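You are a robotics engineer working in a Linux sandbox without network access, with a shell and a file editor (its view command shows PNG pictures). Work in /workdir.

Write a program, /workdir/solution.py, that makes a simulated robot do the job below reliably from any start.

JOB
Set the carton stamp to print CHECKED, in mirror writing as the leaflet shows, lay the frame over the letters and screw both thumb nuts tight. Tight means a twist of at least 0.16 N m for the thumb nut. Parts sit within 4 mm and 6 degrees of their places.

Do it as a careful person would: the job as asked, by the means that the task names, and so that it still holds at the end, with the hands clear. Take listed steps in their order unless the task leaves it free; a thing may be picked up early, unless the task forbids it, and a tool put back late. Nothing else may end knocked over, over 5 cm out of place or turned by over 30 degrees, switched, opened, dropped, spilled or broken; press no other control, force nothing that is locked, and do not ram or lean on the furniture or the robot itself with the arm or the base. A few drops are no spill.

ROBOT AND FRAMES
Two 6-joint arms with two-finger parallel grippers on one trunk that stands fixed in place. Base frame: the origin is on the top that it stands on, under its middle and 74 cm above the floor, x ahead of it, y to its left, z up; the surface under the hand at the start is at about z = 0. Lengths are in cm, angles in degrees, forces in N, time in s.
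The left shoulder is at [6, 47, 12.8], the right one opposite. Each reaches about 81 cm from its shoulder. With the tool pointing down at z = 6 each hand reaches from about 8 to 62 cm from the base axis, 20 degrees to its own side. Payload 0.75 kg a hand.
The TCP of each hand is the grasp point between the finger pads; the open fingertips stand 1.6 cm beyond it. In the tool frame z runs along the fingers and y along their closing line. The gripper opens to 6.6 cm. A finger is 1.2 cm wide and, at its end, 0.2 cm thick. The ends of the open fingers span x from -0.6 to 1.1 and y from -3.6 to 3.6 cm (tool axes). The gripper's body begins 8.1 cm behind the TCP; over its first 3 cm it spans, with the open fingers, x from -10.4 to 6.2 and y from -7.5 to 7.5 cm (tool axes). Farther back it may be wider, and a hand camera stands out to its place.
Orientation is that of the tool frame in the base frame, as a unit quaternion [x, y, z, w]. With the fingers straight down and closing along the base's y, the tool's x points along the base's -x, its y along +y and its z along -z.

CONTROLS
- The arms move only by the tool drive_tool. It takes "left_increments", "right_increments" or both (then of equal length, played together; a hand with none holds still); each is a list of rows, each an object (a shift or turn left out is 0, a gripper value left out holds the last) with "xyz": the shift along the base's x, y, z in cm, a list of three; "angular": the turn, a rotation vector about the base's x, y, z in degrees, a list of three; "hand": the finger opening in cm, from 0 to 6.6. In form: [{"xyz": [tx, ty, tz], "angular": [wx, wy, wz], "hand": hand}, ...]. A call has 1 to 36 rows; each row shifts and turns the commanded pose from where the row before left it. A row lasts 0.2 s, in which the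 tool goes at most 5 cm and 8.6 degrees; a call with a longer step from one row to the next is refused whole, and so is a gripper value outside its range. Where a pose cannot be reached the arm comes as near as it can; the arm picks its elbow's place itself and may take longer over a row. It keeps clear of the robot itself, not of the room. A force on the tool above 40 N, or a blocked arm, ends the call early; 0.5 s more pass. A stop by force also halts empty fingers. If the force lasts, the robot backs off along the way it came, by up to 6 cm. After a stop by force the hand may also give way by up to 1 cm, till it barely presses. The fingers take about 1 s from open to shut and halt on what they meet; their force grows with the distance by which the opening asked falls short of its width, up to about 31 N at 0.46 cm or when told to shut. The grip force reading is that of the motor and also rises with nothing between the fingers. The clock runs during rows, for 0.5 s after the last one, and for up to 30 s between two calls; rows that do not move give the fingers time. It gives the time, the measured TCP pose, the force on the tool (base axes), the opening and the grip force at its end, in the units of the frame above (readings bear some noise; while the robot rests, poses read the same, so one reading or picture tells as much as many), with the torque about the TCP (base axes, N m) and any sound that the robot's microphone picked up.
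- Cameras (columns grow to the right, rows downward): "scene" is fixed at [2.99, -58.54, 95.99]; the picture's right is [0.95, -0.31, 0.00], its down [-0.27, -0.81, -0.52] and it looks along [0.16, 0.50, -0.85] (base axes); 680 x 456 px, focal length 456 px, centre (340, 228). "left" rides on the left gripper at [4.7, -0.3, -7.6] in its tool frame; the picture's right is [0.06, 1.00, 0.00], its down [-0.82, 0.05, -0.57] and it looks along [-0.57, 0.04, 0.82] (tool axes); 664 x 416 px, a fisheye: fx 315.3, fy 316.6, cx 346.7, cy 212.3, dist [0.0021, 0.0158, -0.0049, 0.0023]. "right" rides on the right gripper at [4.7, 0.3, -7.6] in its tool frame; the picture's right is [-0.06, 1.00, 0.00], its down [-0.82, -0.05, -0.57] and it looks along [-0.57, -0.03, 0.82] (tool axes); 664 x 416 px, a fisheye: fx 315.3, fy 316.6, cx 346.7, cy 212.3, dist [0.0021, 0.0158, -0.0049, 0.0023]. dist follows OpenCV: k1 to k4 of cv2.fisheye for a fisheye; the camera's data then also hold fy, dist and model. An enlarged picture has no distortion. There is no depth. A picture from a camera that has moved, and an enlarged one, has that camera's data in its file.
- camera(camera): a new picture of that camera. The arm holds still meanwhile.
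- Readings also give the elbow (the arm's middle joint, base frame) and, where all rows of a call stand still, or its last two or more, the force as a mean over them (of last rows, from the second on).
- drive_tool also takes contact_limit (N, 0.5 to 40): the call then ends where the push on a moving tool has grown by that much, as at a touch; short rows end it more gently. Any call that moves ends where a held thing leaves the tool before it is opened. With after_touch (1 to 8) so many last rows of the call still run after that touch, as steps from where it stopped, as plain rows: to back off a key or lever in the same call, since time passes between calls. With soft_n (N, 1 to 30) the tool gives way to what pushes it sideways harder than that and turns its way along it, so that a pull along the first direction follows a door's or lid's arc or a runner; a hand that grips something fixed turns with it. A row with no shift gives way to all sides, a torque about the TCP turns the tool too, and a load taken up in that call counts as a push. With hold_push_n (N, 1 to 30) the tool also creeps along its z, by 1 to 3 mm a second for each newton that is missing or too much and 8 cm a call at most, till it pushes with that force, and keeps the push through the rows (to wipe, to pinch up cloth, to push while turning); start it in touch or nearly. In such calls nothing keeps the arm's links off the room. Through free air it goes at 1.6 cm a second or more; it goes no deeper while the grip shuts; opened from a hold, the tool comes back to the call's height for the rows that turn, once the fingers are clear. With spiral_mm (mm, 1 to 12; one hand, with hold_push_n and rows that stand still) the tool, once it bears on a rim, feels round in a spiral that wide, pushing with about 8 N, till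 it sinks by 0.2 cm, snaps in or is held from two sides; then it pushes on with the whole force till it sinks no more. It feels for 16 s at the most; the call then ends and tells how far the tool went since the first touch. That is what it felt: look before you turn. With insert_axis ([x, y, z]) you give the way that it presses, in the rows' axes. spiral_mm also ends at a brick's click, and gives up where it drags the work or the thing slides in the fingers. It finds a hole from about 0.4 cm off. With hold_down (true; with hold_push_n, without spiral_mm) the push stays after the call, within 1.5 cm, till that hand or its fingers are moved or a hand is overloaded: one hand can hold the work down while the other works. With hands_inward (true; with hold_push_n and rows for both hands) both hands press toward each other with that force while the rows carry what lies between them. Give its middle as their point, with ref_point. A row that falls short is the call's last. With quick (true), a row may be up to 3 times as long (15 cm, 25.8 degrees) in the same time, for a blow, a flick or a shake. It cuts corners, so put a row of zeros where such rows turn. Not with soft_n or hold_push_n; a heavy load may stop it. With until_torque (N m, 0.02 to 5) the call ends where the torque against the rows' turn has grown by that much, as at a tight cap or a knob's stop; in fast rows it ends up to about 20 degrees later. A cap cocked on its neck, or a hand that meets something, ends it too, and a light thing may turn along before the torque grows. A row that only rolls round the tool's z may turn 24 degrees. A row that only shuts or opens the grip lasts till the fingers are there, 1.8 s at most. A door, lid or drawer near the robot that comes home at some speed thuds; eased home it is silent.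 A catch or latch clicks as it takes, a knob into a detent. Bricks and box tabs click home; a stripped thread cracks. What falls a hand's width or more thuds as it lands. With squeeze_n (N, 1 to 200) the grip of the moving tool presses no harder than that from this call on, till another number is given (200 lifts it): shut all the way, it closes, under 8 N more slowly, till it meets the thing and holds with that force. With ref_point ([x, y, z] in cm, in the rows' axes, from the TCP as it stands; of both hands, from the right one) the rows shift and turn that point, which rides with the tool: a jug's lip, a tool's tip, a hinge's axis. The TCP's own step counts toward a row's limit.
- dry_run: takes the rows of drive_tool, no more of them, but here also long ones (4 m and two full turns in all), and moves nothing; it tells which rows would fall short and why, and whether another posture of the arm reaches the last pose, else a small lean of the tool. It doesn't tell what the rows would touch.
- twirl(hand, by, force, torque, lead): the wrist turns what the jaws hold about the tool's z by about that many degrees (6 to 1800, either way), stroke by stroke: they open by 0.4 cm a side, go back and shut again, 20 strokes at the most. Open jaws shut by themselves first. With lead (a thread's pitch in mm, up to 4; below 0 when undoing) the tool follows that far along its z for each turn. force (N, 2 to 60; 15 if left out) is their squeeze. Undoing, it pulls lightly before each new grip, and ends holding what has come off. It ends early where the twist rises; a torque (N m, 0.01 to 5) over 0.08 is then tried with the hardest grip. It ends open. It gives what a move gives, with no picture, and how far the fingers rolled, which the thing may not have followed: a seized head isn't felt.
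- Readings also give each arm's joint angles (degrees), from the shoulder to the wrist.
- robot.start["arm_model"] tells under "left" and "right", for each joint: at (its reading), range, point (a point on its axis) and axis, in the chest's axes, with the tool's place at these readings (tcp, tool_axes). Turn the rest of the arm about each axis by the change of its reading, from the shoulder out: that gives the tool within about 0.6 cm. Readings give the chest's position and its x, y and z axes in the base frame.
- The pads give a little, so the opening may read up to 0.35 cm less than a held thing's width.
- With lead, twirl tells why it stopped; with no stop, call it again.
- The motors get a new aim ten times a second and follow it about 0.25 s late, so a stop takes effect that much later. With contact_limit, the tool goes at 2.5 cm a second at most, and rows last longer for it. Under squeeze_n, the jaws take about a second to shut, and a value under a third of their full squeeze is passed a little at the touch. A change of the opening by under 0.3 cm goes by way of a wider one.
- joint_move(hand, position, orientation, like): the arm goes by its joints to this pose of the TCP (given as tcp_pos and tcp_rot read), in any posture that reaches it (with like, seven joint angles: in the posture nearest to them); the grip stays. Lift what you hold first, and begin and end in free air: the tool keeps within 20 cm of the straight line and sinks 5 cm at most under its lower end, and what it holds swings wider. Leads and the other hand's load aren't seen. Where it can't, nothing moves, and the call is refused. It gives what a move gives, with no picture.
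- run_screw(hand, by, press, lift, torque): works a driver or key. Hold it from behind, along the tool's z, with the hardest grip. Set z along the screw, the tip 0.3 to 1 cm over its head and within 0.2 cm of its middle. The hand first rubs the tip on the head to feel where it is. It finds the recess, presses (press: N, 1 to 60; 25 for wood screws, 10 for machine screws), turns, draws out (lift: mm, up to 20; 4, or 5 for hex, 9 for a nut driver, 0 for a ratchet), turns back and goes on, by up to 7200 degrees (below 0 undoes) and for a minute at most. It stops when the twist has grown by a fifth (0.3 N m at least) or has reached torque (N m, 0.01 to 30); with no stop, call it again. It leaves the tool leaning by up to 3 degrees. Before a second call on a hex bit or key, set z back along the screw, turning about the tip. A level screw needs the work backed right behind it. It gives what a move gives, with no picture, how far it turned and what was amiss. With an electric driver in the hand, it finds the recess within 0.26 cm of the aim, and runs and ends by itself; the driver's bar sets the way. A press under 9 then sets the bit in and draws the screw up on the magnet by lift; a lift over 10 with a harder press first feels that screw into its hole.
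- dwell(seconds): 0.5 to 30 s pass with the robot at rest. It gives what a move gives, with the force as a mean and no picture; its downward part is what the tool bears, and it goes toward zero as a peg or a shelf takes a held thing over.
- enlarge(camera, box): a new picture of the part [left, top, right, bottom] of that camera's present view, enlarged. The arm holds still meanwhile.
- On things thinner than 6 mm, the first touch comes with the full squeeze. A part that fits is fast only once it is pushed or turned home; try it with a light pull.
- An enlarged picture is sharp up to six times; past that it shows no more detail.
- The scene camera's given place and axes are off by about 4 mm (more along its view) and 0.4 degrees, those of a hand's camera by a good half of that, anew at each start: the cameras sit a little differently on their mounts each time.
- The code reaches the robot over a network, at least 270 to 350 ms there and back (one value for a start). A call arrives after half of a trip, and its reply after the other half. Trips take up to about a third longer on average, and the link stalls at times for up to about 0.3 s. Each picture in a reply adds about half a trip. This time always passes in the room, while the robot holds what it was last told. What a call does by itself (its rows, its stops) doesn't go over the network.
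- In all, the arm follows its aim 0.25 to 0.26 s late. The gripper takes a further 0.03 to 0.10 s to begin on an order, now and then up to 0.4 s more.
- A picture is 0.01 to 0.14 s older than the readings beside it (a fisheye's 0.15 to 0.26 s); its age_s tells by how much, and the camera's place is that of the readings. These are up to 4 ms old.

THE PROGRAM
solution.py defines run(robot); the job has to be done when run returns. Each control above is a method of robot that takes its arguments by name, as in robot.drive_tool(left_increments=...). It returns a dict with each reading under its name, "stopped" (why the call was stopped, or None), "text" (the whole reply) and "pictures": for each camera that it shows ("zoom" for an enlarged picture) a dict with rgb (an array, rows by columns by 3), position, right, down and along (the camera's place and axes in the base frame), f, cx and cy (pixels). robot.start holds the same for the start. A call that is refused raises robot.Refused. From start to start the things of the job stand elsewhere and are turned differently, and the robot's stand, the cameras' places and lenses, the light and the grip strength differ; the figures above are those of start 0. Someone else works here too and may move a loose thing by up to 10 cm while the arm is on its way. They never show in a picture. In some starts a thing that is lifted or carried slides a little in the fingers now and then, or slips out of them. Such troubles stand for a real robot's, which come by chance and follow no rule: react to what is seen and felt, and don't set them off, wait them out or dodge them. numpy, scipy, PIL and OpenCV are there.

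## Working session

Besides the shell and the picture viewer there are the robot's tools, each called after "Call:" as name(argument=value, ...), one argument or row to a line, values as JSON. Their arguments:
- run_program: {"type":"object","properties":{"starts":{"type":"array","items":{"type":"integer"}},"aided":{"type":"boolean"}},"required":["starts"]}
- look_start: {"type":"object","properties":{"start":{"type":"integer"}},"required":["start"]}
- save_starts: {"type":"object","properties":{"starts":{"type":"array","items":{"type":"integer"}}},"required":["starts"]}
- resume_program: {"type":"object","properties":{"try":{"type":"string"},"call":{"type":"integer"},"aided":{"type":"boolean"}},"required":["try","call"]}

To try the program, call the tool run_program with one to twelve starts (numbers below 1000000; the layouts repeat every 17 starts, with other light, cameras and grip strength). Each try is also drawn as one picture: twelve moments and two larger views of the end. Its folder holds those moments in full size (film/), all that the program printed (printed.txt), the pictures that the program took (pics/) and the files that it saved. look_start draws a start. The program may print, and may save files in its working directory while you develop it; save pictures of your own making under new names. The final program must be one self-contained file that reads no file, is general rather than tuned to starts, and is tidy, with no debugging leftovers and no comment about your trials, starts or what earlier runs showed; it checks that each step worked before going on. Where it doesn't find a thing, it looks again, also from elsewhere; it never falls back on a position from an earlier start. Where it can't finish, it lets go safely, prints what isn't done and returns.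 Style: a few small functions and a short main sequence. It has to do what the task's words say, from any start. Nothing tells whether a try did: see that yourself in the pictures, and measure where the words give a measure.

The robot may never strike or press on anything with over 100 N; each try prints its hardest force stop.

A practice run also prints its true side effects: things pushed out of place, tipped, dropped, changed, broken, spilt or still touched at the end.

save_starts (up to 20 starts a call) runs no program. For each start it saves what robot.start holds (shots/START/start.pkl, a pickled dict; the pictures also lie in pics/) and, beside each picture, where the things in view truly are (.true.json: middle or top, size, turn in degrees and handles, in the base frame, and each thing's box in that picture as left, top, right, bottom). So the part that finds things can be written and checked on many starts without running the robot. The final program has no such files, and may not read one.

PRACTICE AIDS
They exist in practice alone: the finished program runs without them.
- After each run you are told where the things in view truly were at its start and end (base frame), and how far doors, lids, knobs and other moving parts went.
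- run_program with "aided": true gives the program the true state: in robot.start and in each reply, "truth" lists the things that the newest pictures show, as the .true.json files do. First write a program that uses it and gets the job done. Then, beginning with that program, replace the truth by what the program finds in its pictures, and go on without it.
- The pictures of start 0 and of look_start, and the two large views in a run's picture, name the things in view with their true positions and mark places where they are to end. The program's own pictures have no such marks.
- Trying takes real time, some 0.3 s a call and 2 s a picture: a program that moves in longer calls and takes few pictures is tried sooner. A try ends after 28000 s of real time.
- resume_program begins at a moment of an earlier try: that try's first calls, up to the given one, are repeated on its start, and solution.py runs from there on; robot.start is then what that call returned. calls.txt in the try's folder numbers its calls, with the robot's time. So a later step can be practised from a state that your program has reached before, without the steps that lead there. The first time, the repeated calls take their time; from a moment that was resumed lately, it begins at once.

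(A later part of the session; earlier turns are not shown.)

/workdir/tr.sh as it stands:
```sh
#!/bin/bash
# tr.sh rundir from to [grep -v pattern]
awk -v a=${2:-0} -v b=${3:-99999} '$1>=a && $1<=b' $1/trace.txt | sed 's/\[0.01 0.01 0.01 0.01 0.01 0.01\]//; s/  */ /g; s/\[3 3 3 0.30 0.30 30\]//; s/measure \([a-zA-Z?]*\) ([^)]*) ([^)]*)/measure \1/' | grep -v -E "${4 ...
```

```bash
cd /workdir; ./tr.sh runs/018_start30 140 193 'recognise|read_letter|measure|sink|observe|recover|set_down' 200 | awk '/reaches/{c++; if(c>4 && c%5)next} {print}' | head -30; grep -c reaches runs/018_start30/trace.txt; grep -h -B7 '! screw_nut the nut has turned' runs/018_start24/trace.txt | sed 's/  */ /g' | grep -v 'measure stamp' | cut -c1-170; grep -E 'sink|observe' runs/018_start28/trace.txt | awk '$1>300 && $1<385' | sed 's/  */ /g' | cut -c1-150 | tail -17
```

```text
 158 245.1 press left 3 14 [ 0. 1. -0.] = None tool (20.02 -8.43 11.06 y90.9 t167.4) F [1.4, -7.0, 9.9] | 
 160 249.5 press left 3 14 [ 0. 1. -0.] = None tool (19.99 -8.18 11.10 y90.0 t167.3) F [1.0, -7.4, 7.7] | 
 164 253.6 check left K(-1.99 -0.07 0.78 y0.4 t2.5) (-2.01 0.00 0.75 y0.0 t0.0) [0.60 0.25 0.27 7.50 7.50 5] = None #164 sh0.94 miss [ 0.16 0.01 -0.15 -0.85 -0.14 -0.24]
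 164 253.6 < set_letter = None 
 164 253.6 > set_letter C (-0.20 0.00 0.75 y0.0 t0.0)
 164 253.6 > find C (-0.20 0.00 0.75 y0.0 t0.0)
 164 253.6 < find = C(1.02 12.52 1.19 y-106.4 t1.6) 
 164 253.6 > approach C(1.02 12.52 1.19 y-106.4 t1.6) (-0.20 0.00 0.75 y0.0 t0.0)
 167 259.9 reaches right (1.06 12.61 2.47 y-106.5 t171.4) = False right hand would fall short: row 7 (row 7: the arm would meet the robot's body; short by 1.3 cm and 1.0 degrees; no clear posture reac
 168 259.9 reaches right (1.06 12.61 2.47 y-106.5 t171.4) = False right hand would fall short: row 7 (row 7: the arm would meet the robot's body; short by 1.3 cm and 1.0 degrees; no clear posture reac
 169 259.9 reaches left (1.31 12.47 2.44 y163.6 t178.4) = True 
 172 267.6 move left (1.45 12.61 9.43 y163.6 t178.4) 0.80 = None n1 miss [ 0.2 0.35 -0.41 1.17 0.08 0.04] F [-0.1, -0.7, 1.1]
 173 267.6 inspect left C(1.02 12.52 1.19 y-106.4 t1.6) = None #173
 176 274.2 reaches right (1.03 12.75 2.67 y-106.5 t170.1) = False right hand would fall short: row 7 (row 7: the arm would meet the robot's body; short by 2.3 cm and 2.0 degrees; no clear posture reac
 177 274.2 reaches right (1.03 12.75 2.67 y-106.5 t170.1) = False right hand would fall short: row 7 (row 7: the arm would meet the robot's body; short by 2.3 cm and 2.0 degrees; no clear posture reac
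 181 281.6 move left (1.28 12.62 9.64 y163.5 t179.9) 0.80 = None n1 miss [ 0.05 0.36 -0.55 0.3 0.01 0.21] F [-0.2, -0.3, 1.1]
 182 281.6 inspect left C(1.01 12.69 1.39 y-106.5 t0.1) = None #182
 183 281.6 < approach = Pick(5.00 left hand(0.00 0.28 1.25 y-90.0 t180.0) False) 
 184 284.4 move left (1.27 12.61 5.45 y163.4 t180.0) 0.15 = None n1 miss [ 0.14 -0. -0.01 0.51 0.01 -0.06] F [-0.2, -0.4, 0.8]
 185 284.4 inspect left C(1.00 12.69 1.40 y-106.6 t0.0) = None #185
 186 287.2 move left (1.24 12.61 2.72 y163.5 t180.0) 0.10 = None n1 miss [ 0.06 0.06 -0.01 0.04 -0.02 -0.22] F [0.0, -1.0, 1.4]
 187 288.7 close left = None w 1.67
 193 295.9 ! set_letter there is no room to set the C down
15
 748 1199.7 measure_held right = None #748 sh0.91 grip [ -0.16 0.01 1.31 -5.05 -17.29 40.09]
 748 1199.7 observe right = (-9.94 -0.12 2.39 y0.1 t0.7) [-9.94 -0.12 2.39 -0.09 -0.69 0.1 ]
 753 1206.0 sink right (24.71 -4.68 11.09 y131.0 t162.4) 0.25 = None n5 miss [ 0.03 -0.05 -1.25 -0.18 0.04 -0.31] F [1.3, 2.4, 4.8]
 754 1206.0 measure_held right = None #754 sh0.94 grip [ -0.17 0.01 1.32 -5.08 -18.02 40.12]
 754 1206.0 observe right = (-10.04 -0.04 1.94 y0.3 t0.6) [-10.04 -0.04 1.94 0.33 -0.49 0.29]
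 754 1206.0 ! screw_nut the nut has turned too far in the fingers
 313 468.4 observe right = (2.07 0.01 0.72 y-0.1 t0.3) [ 2.07 0.01 0.72 -0.15 0.31 -0.07]
 315 472.8 observe right = (1.53 0.06 0.71 y-0.2 t0.3) [ 1.53 0.06 0.71 -0.19 -0.21 -0.19]
 339 511.5 observe left = (4.26 0.08 4.75 y-179.9 t0.9) [ 4.26 0.08 4.75 0.88 1.18 -179.89]
 343 516.7 sink left (30.08 -3.98 12.85 y89.8 t170.1) 0.45 = None n4 miss [ 0.05 -0.07 0.05 -0.41 -0.31 -0.11] F [0.9, -2.0, 0.1]
 344 516.7 observe left = (3.97 -0.05 2.62 y-179.8 t0.7) [ 3.97 -0.05 2.62 -1.04 -0.43 -179.84]
 345 518.5 sink left (30.08 -3.85 11.94 y89.7 t169.9) 0.25 = None n1 miss [ 0.03 0.05 -0.1 -0.71 -0.13 0.39] F [1.9, -3.6, 0.4]
 346 518.5 observe left = (3.90 -0.04 1.86 y179.7 t1.5) [ 3.9 -0.04 1.86 2.41 -0.06 179.65]
 348 521.6 sink left (30.09 -3.89 10.61 y89.7 t169.1) 0.25 = None n2 miss [-0.01 -0.02 -0.11 -0.12 -0.23 -0.01] F [1.8, -4.8, 1.6]
 349 521.6 observe left = (3.94 0.02 0.52 y-179.4 t0.3) [ 3.94 0.02 0.52 -0.17 0.44 -179.35]
 351 523.9 observe left = (3.91 -0.02 3.16 y179.7 t0.7) [ 3.91 -0.02 3.16 -1. 0.47 179.72]
 356 529.9 sink left (30.08 -3.99 12.84 y89.6 t170.1) 0.45 = None n5 miss [ 0.01 -0.03 0.05 -0.16 -0.21 -0.31] F [-0.9, 1.8, -2.2]
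 357 529.9 observe left = (4.01 -0.02 2.61 y-179.8 t0.5) [ 4.01 -0.02 2.61 -0.47 -0.58 -179.79]
 359 532.8 sink left (30.08 -3.77 11.94 y89.7 t170.0) 0.25 = None n2 miss [ 0.08 0.05 0.39 -0.58 -0.36 -0.07] F [1.4, -3.2, 0.8]
 360 532.8 observe left = (3.82 -0.08 1.41 y-179.8 t1.5) [ 3.82 -0.08 1.41 -2.31 -0.39 -179.77]
 372 546.9 sink left (30.09 -3.80 10.61 y89.5 t169.1) 0.25 = None n12 miss [-0.03 0.08 -0.18 0.17 0.09 -0.2 ] F [-2.8, 4.3, 4.9]
 373 546.9 observe left = (3.95 0.05 0.58 y-179.0 t0.9) [ 3.95 0.05 0.58 0.16 1.41 -179.01]
 375 551.5 observe left = (3.45 -0.02 0.58 y-179.0 t2.3) [ 3.45 -0.02 0.58 2.52 2.58 -178.96]
```

```bash
cd /workdir; ls; wc -l src/*.py; cat src/f_plan.py
```

```text
a1.py
a2.py
blk0.pkl
blockfit.pkl
build.py
calls.py
crop.py
dev.py
drop.py
e1.txt
e2.txt
ed.py
err10.pkl
err13.pkl
ex1.py
ex2.py
ex3.py
ex4.py
ex5.py
exlib.py
g1.py
g2.py
g3.py
g4.py
g5.py
g6.py
g7.py
geo.py
ins.py
kin.py
lib.py
mem.txt
mont.py
o1.txt
o2.txt
pics
prof
rl.py
runs
shots
slips.py
solution.py
src
src_016
stampfit.pkl
start0
sv.py
sv.sh
t1.py
t10.py
t11.py
t12.py
t13.py
t14.py
t15.py
t16.py
t17.py
t18.py
t19.py
t2.py
t20.py
t21.py
t22.py
t23.py
t24.py
t25.py
t3.py
t4.py
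t5.py
t6.py
t7.py
t8.py
t9.py
tr.sh
traced.txt
truth.py
v
viz.py
vw.py
x1.py
x2.py
x3.py
x4.py
   89 src/a_geometry.py
  126 src/b_shapes.py
  140 src/c_view.py
  270 src/d_arm.py
  254 src/e_scene.py
  114 src/f_plan.py
  257 src/g_job.py
 1250 total
# ------------------------------------------------------------------ choosing grips and resting places

# hand: the tool's pose in the thing's frame; regrips: how often the thing must be set down before it can go to its place.
Grip = collections.namedtuple("Grip", "hand opening cost regrips")
Pick = collections.namedtuple("Pick", "cost arm grip direct total")
LOOK_BACK = 7.0
REGRIP_COST = 5.0


def backed(tool, distance):
    return tool @ pose((0, 0, -distance))


def grips(shape):
    def grip(yaw, lean, side, pinch, opening, regrips, cost=0.0):
        hand = pose(turn=(0, 0, yaw)) @ POINT_DOWN @ pose(turn=(0, lean, 0)) @ pose(turn=(side, 0, 0)) @ pose(np.negative(pinch))
        return Grip(hand, opening, cost + abs(side) / 10 + (not regrips) * abs(lean) / 10, regrips)

    if shape is FRAME:
        return [grip(yaw, lean, 0, (0.28, 0, depth), 6.6, 0, depth - 1.2) for yaw in (0, 180) for depth in (1.2, 1.5) for lean in (0, 12, -12, 24, -24)]
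    if shape is NUT:
        return [grip(yaw, lean, 0, (0.1, 0, 1.3) if abs(lean) < 30 else (0.28, 0, 1.4), 3.8, int(abs(lean) > 15))
                for yaw in range(0, 360, 20) for lean in (0, 15, -15, 25, -25, 36, -36)]
    leans = (0, 10, 20, 30, 40, 50, 60, 75, 90, 105, 130, 140, 180)
    wide = [grip(yaw, lean, 0, (0.28, 0, 1.25), 5.2, 0, 1) for yaw in (0, 180) for lean in (0, 10, -10)]
    return wide + [grip(yaw, way * lean, side, (0.28, 0, 1.25), 3.3 if yaw % 180 else 4.2, (yaw % 180 + abs(side) > 0 or lean > 10) + (lean > 55) + (lean > 145))
            for yaw in (0, 90, 180, 270) for lean in leans for way in (1, -1) for side in (0, 15, -15)
            if (way > 0 or lean % 180) and (lean < 100 or yaw % 180)]


def equivalents(shape, T):
    """The poses in which the shape looks the same as in T."""
    step = 20 if shape is NUT else 180 if shape in (FRAME, BLOCKS["H"]) else 360
    return [T @ pose(turn=(0, 0, yaw)) for yaw in range(0, 360, step)]


def easiest(arm, hand, goals):
    return min((arm.strain(T @ hand) + arm.strain(raised(T, 4) @ hand), k) for k, T in enumerate(goals))


class Planner:
    """Finds the next move that brings a thing toward its place, setting it down on the way where that is needed."""

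    def __init__(self, scene, thing, place):
        self.scene, self.shape, self.obstacles = scene, thing.shape, scene.obstacles(but=thing)
        goals, self.options = equivalents(thing.shape, scene.stamp @ place), []
        for arm, grip in itertools.product(scene.arms, grips(thing.shape)):
            ahead = REGRIP_COST * grip.regrips or min(easiest(arm, grip.hand, goals)[0], REGRIP_COST)
            self.options.append(Pick(grip.cost + ahead, arm, grip, ahead < REGRIP_COST, None))
        self.options.sort(key=lambda option: option.cost)

    def effort(self, arm, tool, opening, floor):
        """How awkward it is to bring the hand to this pose along its own axis; infinite if it can't be done."""
        if tool[2, 2] > -0.55:
            return np.inf
        cost = arm.strain(tool) + arm.strain(backed(tool, LOOK_BACK)) + 4 * (1 + tool[2, 2])
        for points, least, ample, lowest in ((np.concatenate(fingers(opening)), 0.25, 1.0, 0.03), (BODY, 0.8, 3.0, 0.9)):
            if cost < np.inf:
                swept = apply(tool, np.concatenate([points - back * UP for back in (0, 2, 4, LOOK_BACK)]))
                room = clearance(swept, self.obstacles)
                cost += 8 * ramp(room, ample, least) ** 4 if room > least and swept[:, 2].min() > floor + lowest else np.inf
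        return cost

    def cost(self, plan, T):
        floor = min((self.shape.points @ T[2, :3]).min() + T[2, 3], 0.7)
        return plan.cost + self.effort(plan.arm, T @ plan.grip.hand, plan.grip.opening, floor)

    def pick(self, T, bound=np.inf):
        """The best way to pick the thing up from the pose T, or None if there is none that costs less than bound."""
        best = None
        for option in self.options:
            if option.cost >= bound:
                break
            cost = self.cost(option, T)
            if cost < bound:
                best, bound = option._replace(total=cost), cost
        return best

    def proven_pick(self, T):
        """The best pick that the robot itself finds within reach."""
        while (plan := self.pick(T)) and not self.scene.use(plan.arm).reaches(T @ plan.grip.hand):
            self.options = [option for option in self.options if option.arm is not plan.arm or option.grip is not plan.grip]
        return plan

    def spots(self, arm):
        """Bare places on the table that this arm and the one that goes on can reach, the roomiest first."""
        takers, spots = {option.arm for option in self.options if option.direct}, []
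        for at in grid(range(5, 54, 3), range(-42, 43, 3), [0]):
            near = {other for other in self.scene.arms if 24 < norm((at - other.shoulder)[:2]) < 56}
            room = clearance(at[None], self.obstacles + self.scene.taken) if arm in near and near & takers else 0
            if room > 4.5 and bare(self.scene.views, at, 0):
                spots.append((norm(at - self.scene.stamp[:3, 3]) / 5 - min(room, 10), at))
        return [at for _, at in sorted(spots, key=lambda spot: spot[0])]

    def rest(self, arm, opening):
        """Where to set the held thing down so that it goes on most easily; it may be let go a little tilted."""
        hand, best, bound = inv(arm.grip), None, np.inf
        if self.shape is FRAME:
            return (self.scene.frame_rest,) * 2
        turns = [turn for turn in (UPRIGHT, *LYING[:4] * (self.shape.name in BLOCKS)) if (pose(turn=turn) @ hand)[2, 2] < -0.35]
        for turn, at, yaw in itertools.product(turns, self.spots(arm)[:40], range(0, 360, 30)):
            if bound < (0.2 if turn == UPRIGHT else REGRIP_COST + 2):
                break
            T = resting(self.shape, at, turn, yaw)
            upright_tool = tipping((T @ hand)[:3, 2], -UP)
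            tilted = nudge(T, np.r_[0, 0, 0, unit(upright_tool) * np.clip(norm(upright_tool) - 32, 0, 16)])
            tilted = raised(tilted, -apply(tilted, self.shape.points)[:, 2].min())
            cost = self.effort(arm, tilted @ hand, opening, -0.3)
            onward = self.pick(T, bound - cost) if cost < bound else None
            if onward:
                best, bound = (tilted, T), cost + onward.total
        return best
```

```bash
cd /workdir; cat src/g_job.py
```

```text
# ------------------------------------------------------------------ handling

TORQUE, THREAD_PITCH = 0.24, 0.1
# Where to aim (x, y on the stamp) in one try after another. The letters, which serve as landmarks, have some play along x.
AIMS = ((-0.04, 0), (-0.12, 0), (0.04, 0), (-0.04, 0.07), (-0.04, -0.07), (-0.22, 0), (0.1, 0), (-0.32, 0))


class Handler(Scene):
    """Finds loose things and gets them into a hand."""

    def find(self, shape, place):
        """The handiest thing of this shape, or else a block that may turn out to be one."""
        for stations in (*STATIONS[::-1], None):
            things = [thing for thing in self.loose if thing.shape is shape] or self.doubtful(shape)
            plans = [Planner(self, thing, place).pick(thing.pose) for thing in things]
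            if any(plans):
                return things[np.argmin([plan.total - 20 * (thing.at[2] > 8) if plan else np.inf for thing, plan in zip(things, plans)])]
            if stations:
                self.loose = [thing for thing in self.loose if thing not in things]
                self.survey(stations)
        raise Trouble(f"no {shape.name} is to be seen within reach")

    def doubtful(self, shape):
        """Blocks whose letter is unread, or was read from afar and is one too many."""
        count = collections.Counter(thing.shape.name for thing in self.loose + self.placed)
        return [thing for thing in self.loose if shape in TYPE and thing.shape.name in BLOCKS
                and (thing.shape is UNREAD or not thing.sure and count[thing.shape.name] > max(1, WORD.count(thing.shape.name)))]

    def measure_held(self, arm, view):
        """See how the thing lies in the fingers; it may have slid or turned there."""
        shape, expected = arm.held.shape, view.tool @ arm.grip
        doubt = spread(0.08, 0.08, 0.2, 2, 2, 2) if shape is NUT else spread(0.3, 0.3, 0.3, 5, 5, 5)
        found = fit(view, shape, expected, expected, doubt, 0.5)
        if found.share < (0.6 if shape.name in BLOCKS else 0.8):
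            poses = [view.tool @ pose((0, 0, 1.25 + slide), (0, turn, 0)) @ pose((0, 0, -1.25)) @ arm.grip for slide, turn in grid((0, 0.5), range(-40, 41, 4))]
            fits = [fit(view, shape, T, T, doubt, 0.5) for _, T in search([view], shape, poses, 0.8, 0.1)[:3]]
            found = max(found, *fits, key=lambda f: f.share - 0.08 * (f is not found))
        if found.share < 0.35:
            raise Trouble(f"the {shape.name} does not lie in the fingers as it should")
        arm.grip = inv(view.tool) @ found.pose

    def approach(self, thing, place):
        """Bring a hand to where it can see the thing well and go straight in; gives the plan for that."""
        for attempt in range(4):
            plan = Planner(self, thing, place).proven_pick(thing.pose)
            if not plan:
                break
            plan.arm.open(plan.grip.opening)
            plan.arm.travel(backed(thing.pose @ plan.grip.hand, LOOK_BACK), settle=0.8)
            self.inspect(plan.arm, thing)
            planner = Planner(self, thing, place)
            cost = planner.cost(plan, thing.pose)
            if cost < np.inf and (attempt or not planner.pick(thing.pose, cost - 1.5)) and plan.arm.reaches(thing.pose @ plan.grip.hand):
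                return plan
        raise Trouble(f"the {thing.shape.name} is out of reach")

    def pick(self, thing, plan):
        arm, hand = plan.arm, plan.grip.hand
        arm.move(backed(thing.pose @ hand, 2.8), 0.15)
        self.inspect(arm, thing)
        arm.move(thing.pose @ hand, 0.1)
        arm.close()
        if arm.opening < 1.0:
            raise Trouble(f"the fingers have missed the {thing.shape.name}")
        if thing.shape is FRAME and self.frame_rest is None:
            self.frame_rest = thing.pose
        self.loose.remove(thing)
        arm.held, arm.grip = thing, inv(arm.tool) @ thing.pose
        arm.grip[1, 3] = 0
        arm.glide(raised(arm.reading, 4), step=1.5)
        self.measure_held(arm, arm.look(apply(arm.tool @ arm.grip, 1.4 * thing.shape.corners)))

    def set_down(self, arm, place):
        thing, opening = arm.held, min(arm.opening + 1.6, 6.6)
        while True:
            rest = Planner(self, thing, place).rest(arm, opening)
            if not rest:
                raise Trouble(f"there is no room to set the {thing.shape.name} down")
            arm.travel(raised(rest[0], 10) @ inv(arm.grip), settle=0)
            view = arm.look()
            view.hide(apply(view.tool @ arm.grip, 1.3 * thing.shape.corners))
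            if thing.shape is FRAME or bare([view], rest[1][:3, 3] * [1, 1, 0], 1) and arm.reaches(rest[0] @ inv(arm.grip)):
                break
            self.taken.append((rest[1], (0, 0, 0), 2))
        arm.move(raised(rest[0], 1.2) @ inv(arm.grip), 0.3)
        arm.press(2, 14)
        thing.pose, thing.sure = rest[1].copy(), False
        thing.pose[:2, 3] = (arm.tool @ arm.grip)[:2, 3]
        self.loose.append(thing)
        arm.open(opening)
        arm.glide(backed(arm.reading, 5), step=2)

    def fetch(self, shape, place):
        """Get such a thing into a hand that can put it into its place."""
        for _ in range(6):
            thing = self.find(shape, place)
            plan = self.approach(thing, place)
            if thing.shape in (shape, UNREAD):
                self.pick(thing, plan)
                if plan.direct and thing.shape is shape:
                    return plan.arm
                self.set_down(plan.arm, place)
        raise Trouble(f"no good grip on the {shape.name}")

    def recover(self, place):
        """Free the hand after a mishap, and look for what may have fallen or been moved."""
        arm, at = self.busy, self.busy.tool[:3, 3]
        if arm.held:
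            return self.set_down(arm, place)
        arm.open(max(arm.opening, 4.2))
        arm.glide(arm.leaned(backed(arm.reading, 4)), step=2)
        self.look_around(at * [1, 1, 0])


class Job(Handler):
    """Puts the things together on the stamp. Places are poses relative to the stamp."""

    def anchor(self, view):
        for reach in (1.0, 2.0):
            if self.sight_stamp(view, reach):
                return
            self.alignment.loosen(view.arm)
        raise Trouble("the stamp is not seen where it should be")

    def observe(self, arm):
        """Measure the held thing and the stamp in one picture; gives the thing's pose on the stamp."""
        shape = arm.held.shape
        view = arm.look(apply(arm.tool, grid((-13 if shape is FRAME else -6, 4), (-3.3, 3.3), [2.5])))
        view.screen = self.landmark, self.stamp
        self.measure_held(arm, view)
        view.screen = None
        for part in shape.parts:
            view.hide(apply(view.tool @ arm.grip, part))
        self.anchor(view)
        return inv(self.stamp) @ arm.tool @ arm.grip

    def hand_at(self, arm, place):
        tool = self.stamp @ place @ inv(arm.grip)
        if arm.strain(tool) == np.inf or norm(tipping(tool[:3, 2], -UP)) > (30 if arm.held.shape is FRAME else 18):
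            raise Trouble(f"the {arm.held.shape.name} has turned too far in the fingers")
        return tool

    def bring(self, shape, place, rim, seated, aside=0.0):
        """Fetch a thing and lower it past the rim, at that height over its place, till it is off by less than seated (x, y, z)."""
        arm = self.fetch(shape, place)
        places = equivalents(shape, place)
        place = places[easiest(arm, inv(arm.grip), [self.stamp @ T for T in places])[1]]
        clear = 0.7 * (aside > 0)
        arm.travel(self.hand_at(arm, pose((clear, 0, rim + 3)) @ place))
        for x, y in AIMS:
            for shift, step in (((clear, 0, rim + 1.3), 0.45), ((aside + x, y, rim + 0.4), 0.25), ((aside + x, y, -0.3), 0.25)):
                self.observe(arm)
                arm.sink(self.hand_at(arm, pose(shift) @ place), step)
            if (abs(gap(place, self.observe(arm))[:3]) < seated).all():
                return arm, place
            arm.move(self.hand_at(arm, pose((aside, 0, rim + 2.2)) @ place), 0.4)
        raise Trouble(f"the {shape.name} does not go into its place")

    def let_go(self, arm, opening, rise):
        thing = arm.held
        thing.pose = inv(self.stamp) @ arm.tool @ arm.grip
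        arm.open(opening)
        arm.glide(raised(arm.reading, rise), step=2)
        return thing

    def check(self, arm, thing, place, limits):
        """Measure a thing on the stamp. If it is further from its place than the limits, it counts as loose again."""
        shape, expected = thing.shape, self.stamp @ place
        view = arm.look(apply(expected, grid((-12, 12) if shape is FRAME else (-4.5, 4.5), (-3.5, 3.5), [0])))
        own = HandView(arm, view.lens)
        self.placed = [other for other in self.placed if other is not thing]
        for part in shape.parts:
            view.hide(apply(self.stamp @ thing.pose, part))
        self.anchor(view)
        own.refresh().screen = self.landmark, self.stamp
        doubt = spread(0.1, 0.1, 0.5, 2, 2, 2) if shape is NUT else spread(0.4, 0.3, 0.3, 3, 3, 3)
        found = max((fit(own, shape, self.stamp @ T, self.stamp @ place, doubt, 0.5) for T in (place, thing.pose)), key=lambda f: f.share)
        thing.pose = inv(self.stamp) @ found.pose
        if found.share < 0.5 or (abs(gap(place, thing.pose)) > limits).any():
            self.loose += [Thing(shape, found.pose)] * int(found.share >= 0.5)
            raise Trouble(f"the {shape.name} does not sit in its place")
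        self.placed.append(thing)

    def set_letter(self, shape, place):
        room = CHANNEL_END - place[0, 3] - shape.half[0]
        arm, place = self.bring(shape, place, CHANNEL_DEPTH, (3, 0.5, 0.22), aside=min(0.6, room / 2))
        for _ in range(3 * int(room > 1)):
            arm.press(3, 14, -self.stamp[:3, 0])
            if self.observe(arm)[0, 3] < place[0, 3] + 0.15:
                break
        self.check(arm, self.let_go(arm, 5.0, 5), place, (0.6, 0.25, 0.27, 7.5, 7.5, 5))

    def lay_frame(self, shape, place):
        arm, place = self.bring(shape, place, 1.8, (0.6, 0.5, 0.8))
        self.check(arm, self.let_go(arm, 6.6, 8), place, (0.35, 0.25, 0.3, 4, 1.5, 2))

    def screw_nut(self, shape, place):
        nut = next((thing for thing in self.placed if thing.shape is NUT and norm(thing.at - place[:3, 3]) < 3), None)
        if not nut:
            nut = self.let_go(self.bring(shape, place, 1.1, (0.18, 0.18, 0.83))[0], 3.8, 2)
        hands, seated = [pose(turn=(0, 0, yaw)) @ POINT_DOWN @ pose((0, 0, -1.45)) for yaw in range(0, 360, 5)], False
        arm = self.use(min(self.arms, key=lambda arm: arm.posture(self.stamp @ place @ hands[0])[0].clip(54) - 0.5 * (arm is self.busy)))
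        for _ in range(16):
            hand = min(hands, key=lambda hand: abs(arm.posture(arm.as_read(self.stamp @ place @ hand))[2] - (60 if seated else 145)))
            arm.open(3.8)
            arm.travel(self.stamp @ pose(nut.at + UP * 0.7) @ hand, settle=0.3, level=True)
            self.check(arm, nut, place, (0.3, 0.3, 0.9, 8, 8, 180))
            arm.sink(self.stamp @ pose(nut.at) @ hand, 0.2)
            if not seated:
                arm.close(12)
                seated = bool(arm.roll(288, 8, THREAD_PITCH, until_torque=0.08))
            elif nut.at[2] > place[2, 3] + 0.25 or not self.tighten(arm):
                seated = False
            else:
                arm.open(3.8)
                return arm.glide(raised(arm.reading, 4))
        raise Trouble("the nut does not get tight")

    def tighten(self, arm):
        """Turn on in small steps with the full grip; tells whether the twist has reached TORQUE."""
        arm.close()
        slack = arm.twist
        for _ in range(25):
            arm.roll(4, 2)
            if min(arm.twist, arm.twist - slack) > TORQUE:
                return True
        return False

    def persist(self, step, shape, place):
        """Try a step again and again, freeing the hand after each mishap."""
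        for attempt in range(8):
            try:
                if attempt:
                    self.recover(place)
                step(shape, place)
                return True
            except (Trouble, self.robot.Refused) as trouble:
                print(f"At the {shape.name}: {trouble}.")
        return False

    def retire(self):
        """Set down what is still held and take the hand out of the way."""
        for action in (lambda: self.busy.held and self.set_down(self.busy, pose()), lambda: self.busy.open(4.0), lambda: self.use(None)):
            with contextlib.suppress(Trouble, self.robot.Refused):
                action()


def run(robot):
    job = Job(robot)
    steps = [(job.set_letter, block, place) for block, place in zip(TYPE, LETTER_PLACES)]
    steps += [(job.lay_frame, FRAME, FRAME_PLACE)] + [(job.screw_nut, NUT, place) for place in NUT_PLACES]
    with contextlib.suppress(Trouble, robot.Refused):
        if any(job.survey(stations) for stations in STATIONS):
            while steps and job.persist(*steps[0]):
                steps.pop(0)
    job.retire()
    print("Not done: " + ", ".join(shape.name for _, shape, _ in steps) if steps else "Done.")
```

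```bash
cd /workdir; cat src/a_geometry.py src/b_shapes.py src/c_view.py
```

```text
"""Set the carton stamp to print CHECKED, lay the frame over the letters and screw both thumb nuts tight.

Lengths are in cm and angles in degrees. A pose is a 4 x 4 matrix; a small motion is a 6-vector (shift, turn).
The arm's readings are off by some degrees, so each fit is made by measuring both parts with the hand camera.
"""
import collections
import contextlib
import functools
import itertools

import cv2
import numpy as np
from scipy.spatial.transform import Rotation

inv = np.linalg.inv
norm = np.linalg.norm


class Trouble(Exception):
    """A step has not worked."""


# ------------------------------------------------------------------ geometry

def pose(at=(0, 0, 0), turn=(0, 0, 0)):
    T = np.eye(4)
    T[:3, :3] = cv2.Rodrigues(np.radians(np.array(turn, float)))[0]
    T[:3, 3] = at
    return T


def nudge(T, motion):
    """T shifted, and turned about its own origin, in the base's axes."""
    out = pose(T[:3, 3] + motion[:3], motion[3:])
    out[:3, :3] = out[:3, :3] @ T[:3, :3]
    return out


def gap(A, B):
    """The motion that takes A to B."""
    return np.r_[B[:3, 3] - A[:3, 3], Rotation.from_matrix(B[:3, :3] @ A[:3, :3].T).as_rotvec(degrees=True)]


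def raised(T, height):
    return pose((0, 0, height)) @ T


def apply(T, points):
    return points @ T[:3, :3].T + T[:3, 3]


def unit(v):
    return v / (norm(v, axis=-1, keepdims=True) + 1e-12)


def tipping(a, b):
    """The shortest turn that takes the direction a to b."""
    axis = np.cross(a, b)
    return unit(axis) * np.degrees(np.arctan2(norm(axis), np.dot(a, b)))


def spread(*sigmas):
    return np.diag(np.square(sigmas))


def wrap(angle):
    return (angle + 180) % 360 - 180


def heading(v):
    return np.degrees(np.arctan2(v[1], v[0]))


def grid(*axes):
    return np.array(list(itertools.product(*axes)), float)


def box(x, y):
    return [(x, y), (-x, y), (-x, -y), (x, -y)]


def ring(radius, x=0.0, corners=16):
    return [(x + radius * np.cos(a), radius * np.sin(a)) for a in np.arange(corners) * 2 * np.pi / corners]


def mirrored(half):
    return half + [(x, -y) for x, y in half[::-1] if y]


# ------------------------------------------------------------------ what the things look like

# CREASE and RIM are edges that show only as a change of brightness or of hue, either way.
BLUE, WHITE, GOLD, WOOD, DARK, CREASE, RIM = range(7)
UP = np.array([0.0, 0.0, 1.0])


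class Shape:
    """Coloured prisms (colour, z0, z1, outline, *holes) inside a box of the given half sizes.

    The edges are sampled at the given step; slop tells how far they may appear from their true places.
    The prisms in blank have no edges of their own and only hide others."""
    CELL = 0.04

    def __init__(self, name, half, step, slop, *prisms, blank=()):
        self.name, self.half, self.slop, self.prisms, self.solids, edges = name, np.array(half, float), slop, prisms, [], []
        for number, (colour, z0, z1, *rings) in enumerate((*prisms, *blank)):
            rings = [np.array(r, np.float32) for r in rings]
            mask = np.zeros(np.int32(2 * self.half[1::-1] / self.CELL) + 9, np.uint8)
            cv2.fillPoly(mask, [np.int32(16 * self.cells(r)) for r in rings], 1, shift=4)
            self.solids.append((colour, z0, z1, mask))
            for k, r in enumerate(rings if number < len(prisms) else ()):
                r = r if (cv2.contourArea(r, True) > 0) == (k == 0) else r[::-1]
                sides = unit(np.cross(np.c_[np.roll(r, -1, 0) - r, 0 * r[:, 0]], UP))
                for a, b, side, before in zip(r, np.roll(r, -1, 0), sides, np.roll(sides, 1, 0)):
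                    for p, q, other in (((*a, z1), (*b, z1), UP), ((*a, z0), (*b, z0), -UP), ((*a, z0), (*a, z1), before)):
                        p, q = np.array(p), np.array(q)
                        count = round(norm(q - p) / step + 0.2)
                        edges += [(*(p + (q - p) * (i + 0.5) / count), *unit(q - p), *side, *other, colour) for i in range(count)]
        edges = np.array(edges)
        inner = edges[:, :3] + 0.08 * (edges[:, 9:12] - edges[:, 6:9])
        edges = edges[(self.colour_at(inner) != edges[:, 12]) | (edges[:, 11] == 0)]
        self.points, self.along, self.face1, self.face2 = np.split(edges[:, :12], 4, 1)
        self.colours = edges[:, 12].astype(int)
        self.corners = grid(*[(-h, h) for h in self.half])
        self.parts = [self.corners + 0.08 * np.sign(self.corners)]

    def cells(self, points):
        return (points[..., :2] + self.half[:2]) / self.CELL + 4

    def colour_at(self, points):
        column, row = np.moveaxis(np.rint(self.cells(points)).astype(int), -1, 0)
        found = np.full(row.shape, -1)
        for colour, z0, z1, mask in self.solids:
            inside = mask[row.clip(0, len(mask) - 1), column.clip(0, mask.shape[1] - 1)] > 0
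            found[inside & (z0 < points[..., 2]) & (points[..., 2] < z1)] = colour
        return found

    def outline(self, T, eye, most=2000, creases=False):
        """Points where a colour of the shape ends as seen from eye, their outward normals and the colour.

        With creases, all edges of white and golden parts are given, as creases and rims."""
        rays = unit(self.points - apply(inv(T), eye))
        facing = np.array([(rays * face).sum(1) < 0 for face in (self.face1, self.face2)]).sum(0)
        colours = np.array([BLUE, CREASE, RIM, WOOD, DARK])[self.colours] if creases else self.colours
        sharp = (colours >= CREASE) & ((self.face1 * self.face2).sum(1) < 0.5)
        keep = np.flatnonzero((facing == 1) | (facing == 2) & sharp)
        keep = keep[::len(keep) // most + 1]
        points, rays, colours = self.points[keep], rays[keep], colours[keep]
        normals = unit(np.cross(rays, self.along[keep]))
        outward = (self.face1 + self.face2)[keep]
        normals *= np.copysign(1, (normals * outward).sum(1))[:, None]
        depths = np.arange(-3, 3, 0.1)
        beside = points + 0.07 * np.where((colours >= CREASE)[:, None], outward, normals)
        met = self.colour_at(beside[:, None] + depths[:, None] * rays[:, None])
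        seen = ~((met == colours[:, None]) | (met >= 0) & (depths < -0.15)).any(1)
        return apply(T, points[seen]), normals[seen] @ T[:3, :3].T, colours[seen]


def letter_block(name, half_width, *glyph):
    return Shape(name, (half_width, 1.8, 1.35), 0.1, 0.015, (WHITE, -1.35, -0.84, box(half_width, 1.8)),
                 (WHITE, -0.84, 1.06, box(half_width, 1.39)), (BLUE, 1.14, 1.355, *glyph))


BLOCKS = {block.name: block for block in (
    letter_block("D", 0.975, mirrored([(0.83, 1.15), (0.2, 1.15), (-0.16, 1.12), (-0.47, 0.95), (-0.69, 0.67), (-0.79, 0.35), (-0.82, 0)]),
                 mirrored([(0.45, 0.77), (0.15, 0.77), (-0.06, 0.74), (-0.27, 0.6), (-0.4, 0.33), (-0.43, 0)])),
    letter_block("E", 0.82, [(0.68, 1.15), (-0.62, 1.15), (-0.62, 0.78), (0.33, 0.78), (0.33, 0.21), (-0.55, 0.21), (-0.55, -0.17),
                             (0.33, -0.17), (0.33, -0.78), (-0.67, -0.78), (-0.67, -1.15), (0.68, -1.15)]),
    letter_block("K", 0.93, [(0.79, 1.15), (0.43, 1.15), (0.43, 0.11), (-0.32, 1.15), (-0.73, 1.15), (-0.02, 0.17), (-0.79, -1.15),
                             (-0.37, -1.15), (0.21, -0.11), (0.43, -0.32), (0.43, -1.15), (0.79, -1.15)]),
    letter_block("C", 0.885, [(-0.73, 0.54), (-0.59, 0.87), (-0.36, 1.09), (-0.05, 1.16), (0.29, 1.1), (0.58, 0.85), (0.72, 0.44), (0.76, 0),
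                              (0.72, -0.44), (0.58, -0.85), (0.29, -1.1), (-0.05, -1.16), (-0.36, -1.09), (-0.6, -0.85), (-0.74, -0.51),
                              (-0.46, -0.35), (-0.31, -0.67), (-0.05, -0.8), (0.22, -0.7), (0.38, -0.38), (0.42, 0), (0.38, 0.38),
                              (0.22, 0.7), (-0.05, 0.8), (-0.29, 0.68), (-0.44, 0.42)]),
    letter_block("H", 1.02, mirrored([(0.88, 1.15), (0.44, 1.15), (0.44, 0.185), (-0.44, 0.185), (-0.44, 1.15), (-0.88, 1.15)])),
    letter_block("A", 1.06, [(0.23, 1.15), (-0.23, 1.15), (-0.93, -1.15), (-0.54, -1.15), (-0.37, -0.56), (0.37, -0.56), (0.54, -1.15), (0.93, -1.15)],
                 [(0, 0.76), (-0.3, -0.19), (0.3, -0.19)]),
    letter_block("?", 0.9, box(0.74, 1.15)))}
*LETTERS, UNREAD = BLOCKS.values()
NUT = Shape("nut", (1.25, 1.25, 0.6), 0.1, 0.03, (GOLD, -0.6, 0.6, ring(1.225, corners=32), ring(0.33)))
FRAME = Shape("frame", (11.2, 2.6, 0.2), 0.15, 0.02, (BLUE, -0.2, 0.2, box(11.2, 2.6), box(6.65, 1.53), ring(0.35, 9.95), ring(0.35, -9.95)))
FRAME.parts = [side * grid(x, y, (-0.25, 0.25)) for x, y in (((-11.3, 11.3), (1.47, 2.68)), ((6.6, 11.3), (-2.68, 2.68))) for side in (1, -1)]
WORD = "CHECKED"
STAMP_TOP, CHANNEL_END, CHANNEL_DEPTH, STUD = 9.1, 6.53, 0.6, 9.95
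# The things' places, counted from the middle of the stamp's face. The word is set from its last letter on.
TYPE = [BLOCKS[letter] for letter in reversed(WORD)]
LETTER_PLACES = [pose((2 * sum(before.half[0] for before in TYPE[:k]) + block.half[0] - CHANNEL_END, 0, block.half[2] - CHANNEL_DEPTH))
                 for k, block in enumerate(TYPE)]
FRAME_PLACE, NUT_PLACES = pose((0, 0, 0.2)), [pose((x, 0, 1.0)) for x in (STUD, -STUD)]
LEAFLET = Shape("leaflet", (21, 14.85, 0.1), 1.0, 0.2, (WHITE, -0.05, 0.05, box(21, 14.85)))
TIP = np.array([(0.75, 3.3), (0.75, 3.5), (0.17, 5.48), (-1.9, 4.2), (-0.22, 3.3)])
OPEN_TIPS = Shape("fingertips", (2, 6, 0.1), 0.05, 0.02, (DARK, -0.02, 0.02, TIP), (DARK, -0.02, 0.02, TIP * [1, -1]))

# The gripper in its tool frame: one shut finger as a stack of rectangles (z, x0, x1, y0, y1), and the body.
SECTIONS = np.array([(1.65, -0.3, 0.85, -0.05, 0.3), (-4.5, -3.2, 2.2, 0.35, 2.8), (-7.2, -3.2, 3, 0.8, 4.5)])
FINGER = np.concatenate([grid((x0, (x0 + x1) / 2, x1), (y0, y1), [z]) for z, x0, x1, y0, y1
                         in np.r_[np.linspace(*SECTIONS[:2], 10), np.linspace(*SECTIONS[1:], 4)[1:]]])
BODY = np.concatenate([grid(np.linspace(-10.4, -3, 6), (-3.5, 0, 3.5), [-8.1]), grid((-3.2, 0, 3.2), np.linspace(-7.5, 7.5, 11), (-7.2, -10)),
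                       grid((4, 6.2), (-2, 0, 2), [-6.8]), grid([-11.5], (-3, 0, 3), (-9, -11, -13)), grid((-5, 5), (-5, 5), (-12, -16, -20, -24))])


@functools.cache
def stamp_shape(letters=0, framed=False):
    """The stamp's face with so many letters in it. The last letter has play, so it is no landmark."""
    face = (BLUE, 0, 0.4, *FRAME.prisms[0][3:]) if framed else (WHITE, -0.06, -0.02, box(11.5, 2.8), box(6.55, 1.89))
    glyphs = [(BLUE, 1.89, 2.105, *[np.add(r, T[:2, 3]) for r in block.prisms[2][3:]]) for block, T in zip(TYPE[:-1][:letters], LETTER_PLACES)]
    half = CHANNEL_END if letters == len(TYPE) else sum(block.half[0] for block in TYPE[:letters])
    row = [(WHITE, -0.6, top, np.add(box(half + 0.05, y), (half - CHANNEL_END, 0))) for top, y in ((-0.01, 1.88), (1.81, 1.39))]
    return Shape("stamp", (11.5, 2.8, 2.2), 0.15, 0.035, face, *glyphs, blank=row if letters else ())


def fingers(opening):
    return [(FINGER + [0, opening / 2, 0]) * [1, side, 1] for side in (1, -1)]


# ------------------------------------------------------------------ pictures

# share: how much of the visible outline lies on edges; blue: the same for its blue part; seen: how much of it is in view.
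Fit = collections.namedtuple("Fit", "shape pose covariance share blue seen")


def ramp(value, zero, one):
    return np.clip((value - zero) / (one - zero), 0, 1)


def camera_pose(picture):
    T = pose(picture["position"])
    T[:3, :3] = Rotation.from_matrix(np.stack([picture[k] for k in ("right", "down", "along")], 1)).as_matrix()
    return T


def project(lens, camera, points):
    x, y, z = np.moveaxis(np.float32(apply(inv(camera), points)), -1, 0)
    if lens.get("model") == "fisheye":
        r = np.hypot(x, y) + 1e-9
        angle = np.arctan2(r, z)
        scale = angle * np.polyval([*lens["dist"][::-1], 1], np.minimum(angle * angle, 2)) / r
    else:
        scale = 1 / np.maximum(z, 0.5)
    return np.float32(np.stack([x * scale * lens["f"] + lens["cx"] - 0.5, y * scale * lens.get("fy", lens["f"]) + lens["cy"] - 0.5], -1))


def tones(rgb):
    """How much redder than blue each pixel is, and how bright."""
    smooth = cv2.GaussianBlur(rgb.astype(np.float32), (0, 0), 0.8) + 4
    return np.log(smooth[..., 0] / smooth[..., 2]), smooth.mean(-1)


def table_tone(rgb):
    warmth, light = tones(rgb)
    lit = light > 0.6 * np.percentile(light, 85)
    wood = lit & (abs(warmth - np.percentile(warmth[lit], 80)) < 0.15)
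    return np.median(warmth[wood]), np.median(light[wood])


class View:
    """A picture split into the things' colours, and the pose of its camera. Hidden pixels are NaN."""

    def __init__(self, picture, camera, table):
        self.lens, self.camera, self.screen = picture, camera, None
        warmth, light = tones(picture["rgb"])
        warmth, light = warmth - table[0], light / table[1]
        pale, gold = ramp(warmth, -0.08, -0.36), ramp(warmth, 0.35, 0.8)
        blue, shade = ramp(warmth, -0.52, -1.0) * ramp(light, 0.03, 0.06), -np.log(light + 0.2)
        self.maps = np.float32([blue, pale * ramp(light, 0.2, 0.7), gold, (1 - pale - gold) * ramp(light, 0.2, 0.35), shade, shade, warmth])

    @property
    def eye(self):
        return self.camera[:3, 3]

    def project(self, points):
        return project(self.lens, self.camera, points)

    def hide(self, points):
        mask = np.zeros(self.maps.shape[1:], np.uint8)
        cv2.fillConvexPoly(mask, cv2.convexHull(np.int32(self.project(points))), 1)
        self.maps[:, mask > 0] = np.nan

    def outline(self, shape, T, **options):
        """The shape's outline, but for what lies behind the screen, a (shape, pose) in the foreground."""
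        points, normals, colours = shape.outline(T, self.eye, **options)
        if self.screen is None:
            return points, normals, colours
        rays = points[:, None] + np.arange(0.15, 4, 0.15)[:, None] * unit(self.eye - points)[:, None]
        seen = (self.screen[0].colour_at(apply(inv(self.screen[1]), rays)) < 0).all(1)
        return points[seen], normals[seen], colours[seen]

    def read(self, points, colours):
        """The share of its colour at each row of points."""
        pixels, values = self.project(points), np.zeros(points.shape[:2], np.float32)
        for colour in set(colours):
            values[colours == colour] = cv2.remap(self.maps[colour], pixels[colours == colour], None, cv2.INTER_LINEAR, borderValue=np.nan)
        return values


def search(views, shape, poses, reach, step):
    """Slide each pose over the table; gives (contrast along the outline, pose) at the best shift of each."""
    shifts = grid(*[np.arange(-reach, reach + step / 2, step)] * 2, [0])
    found = []
    for T in poses:
        total, seen, count = 0, 0, 0
        for view in views:
            points, normals, colours = view.outline(shape, T, most=400 if shape.name == "stamp" else 150)
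            inner, outer = (view.read((points + side * 0.7 * step * normals)[:, None] + shifts, colours) for side in (-1, 1))
            total, seen, count = total + np.nansum(inner - outer, 0), seen + np.isfinite(inner - outer).sum(0), len(points)
        score = total / (0.6 * seen + 0.4 * np.maximum(seen, min(count, 150)) + 1e-6)
        found.append((score.max(), pose(shifts[score.argmax()]) @ T))
    return sorted(found, key=lambda f: -f[0])


def edge_offsets(view, points, normals, colours, reach):
    """How far outside each point its colour ends, the size of a pixel there, and the edge's strength (NaN if hidden)."""
    pixel = norm(points - view.eye, axis=1) / view.lens["f"]
    step = np.maximum(reach / 10, 0.6 * pixel)
    ticks = np.arange(-12.5, 13)
    profile = view.read(points[:, None] + (ticks * step[:, None])[..., None] * normals[:, None], colours)
    fall = np.nan_to_num(profile[:, :-1] - profile[:, 1:])
    fall = np.where((colours >= CREASE)[:, None], abs(fall), fall.clip(0))
    windows = np.lib.stride_tricks.sliding_window_view(fall, 5, 1)
    best = (windows @ [1, 2, 3, 2, 1] * np.exp(-(np.arange(-10, 11) / 11) ** 2)).argmax(1)
    window = windows[np.arange(len(points)), best]
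    offsets = (best - 10 + window @ np.arange(-2, 3) / (window.sum(1) + 1e-6)) * step
    return offsets, pixel, window.sum(1) + 0 * profile[:, 9:17].sum(1)


def fit(view, shape, start, expected, doubt, reach):
    """Pull the shape's outline onto the picture's edges, against the covariance doubt of the expected pose."""
    T, prior = start, inv(doubt)
    for k, reach in enumerate(reach * np.array([1, 0.7, 0.5, 0.4, 0.35, 0.3, 0.25, 0.15])):
        points, normals, colours = view.outline(shape, T, creases=k > 2 and shape.name != "stamp")
        if k <= 2 and shape.name in BLOCKS and (colours == BLUE).sum() > 60:
            points, normals, colours = (a[colours == BLUE] for a in (points, normals, colours))
        offsets, pixel, strength = edge_offsets(view, points, normals, colours, reach)
        noise = shape.slop + 0.8 * pixel
        slopes = np.c_[normals, np.radians(np.cross(points - T[:3, 3], normals))]
        motion, error = np.zeros(6), gap(T, expected)
        for width in (0.6, 0.3, 0.2, 0.15):
            misses = (offsets - slopes @ motion) / np.maximum(width * reach, noise)
            weights = np.nan_to_num(ramp(strength, 0.08, 0.35)) / (1 + misses ** 2) ** 1.5 / noise ** 2 * 30 / max(len(points), 30)
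            covariance = inv(prior + slopes.T * weights @ slopes)
            motion = covariance @ (prior @ error + slopes.T * weights @ offsets)
        T = nudge(T, motion)
    seen, met = np.isfinite(strength), (strength > 0.12) & (abs(offsets) < 2 * noise)
    return Fit(shape, T, covariance, met.sum() / (seen.sum() + 10), (met & (colours == BLUE)).sum() / ((seen & (colours == BLUE)).sum() + 10), seen.mean())


def locate(view, shape, expected, doubt, reach):
    """Fit the shape where it is expected and, if that isn't convincing, at the likeliest place within reach."""
    found = fit(view, shape, expected, expected, doubt, 0.3)
    if found.share < 0.9 and reach:
        start = search([view], shape, [nudge(expected, np.r_[np.zeros(5), yaw * reach]) for yaw in (-2, -1, 0, 1, 2)], reach, reach / 7)[0][1]
        found = max(found, fit(view, shape, start, expected, doubt, 0.3 + 0.2 * reach), key=lambda f: f.share - 0.03 * (f is not found))
    return found
```

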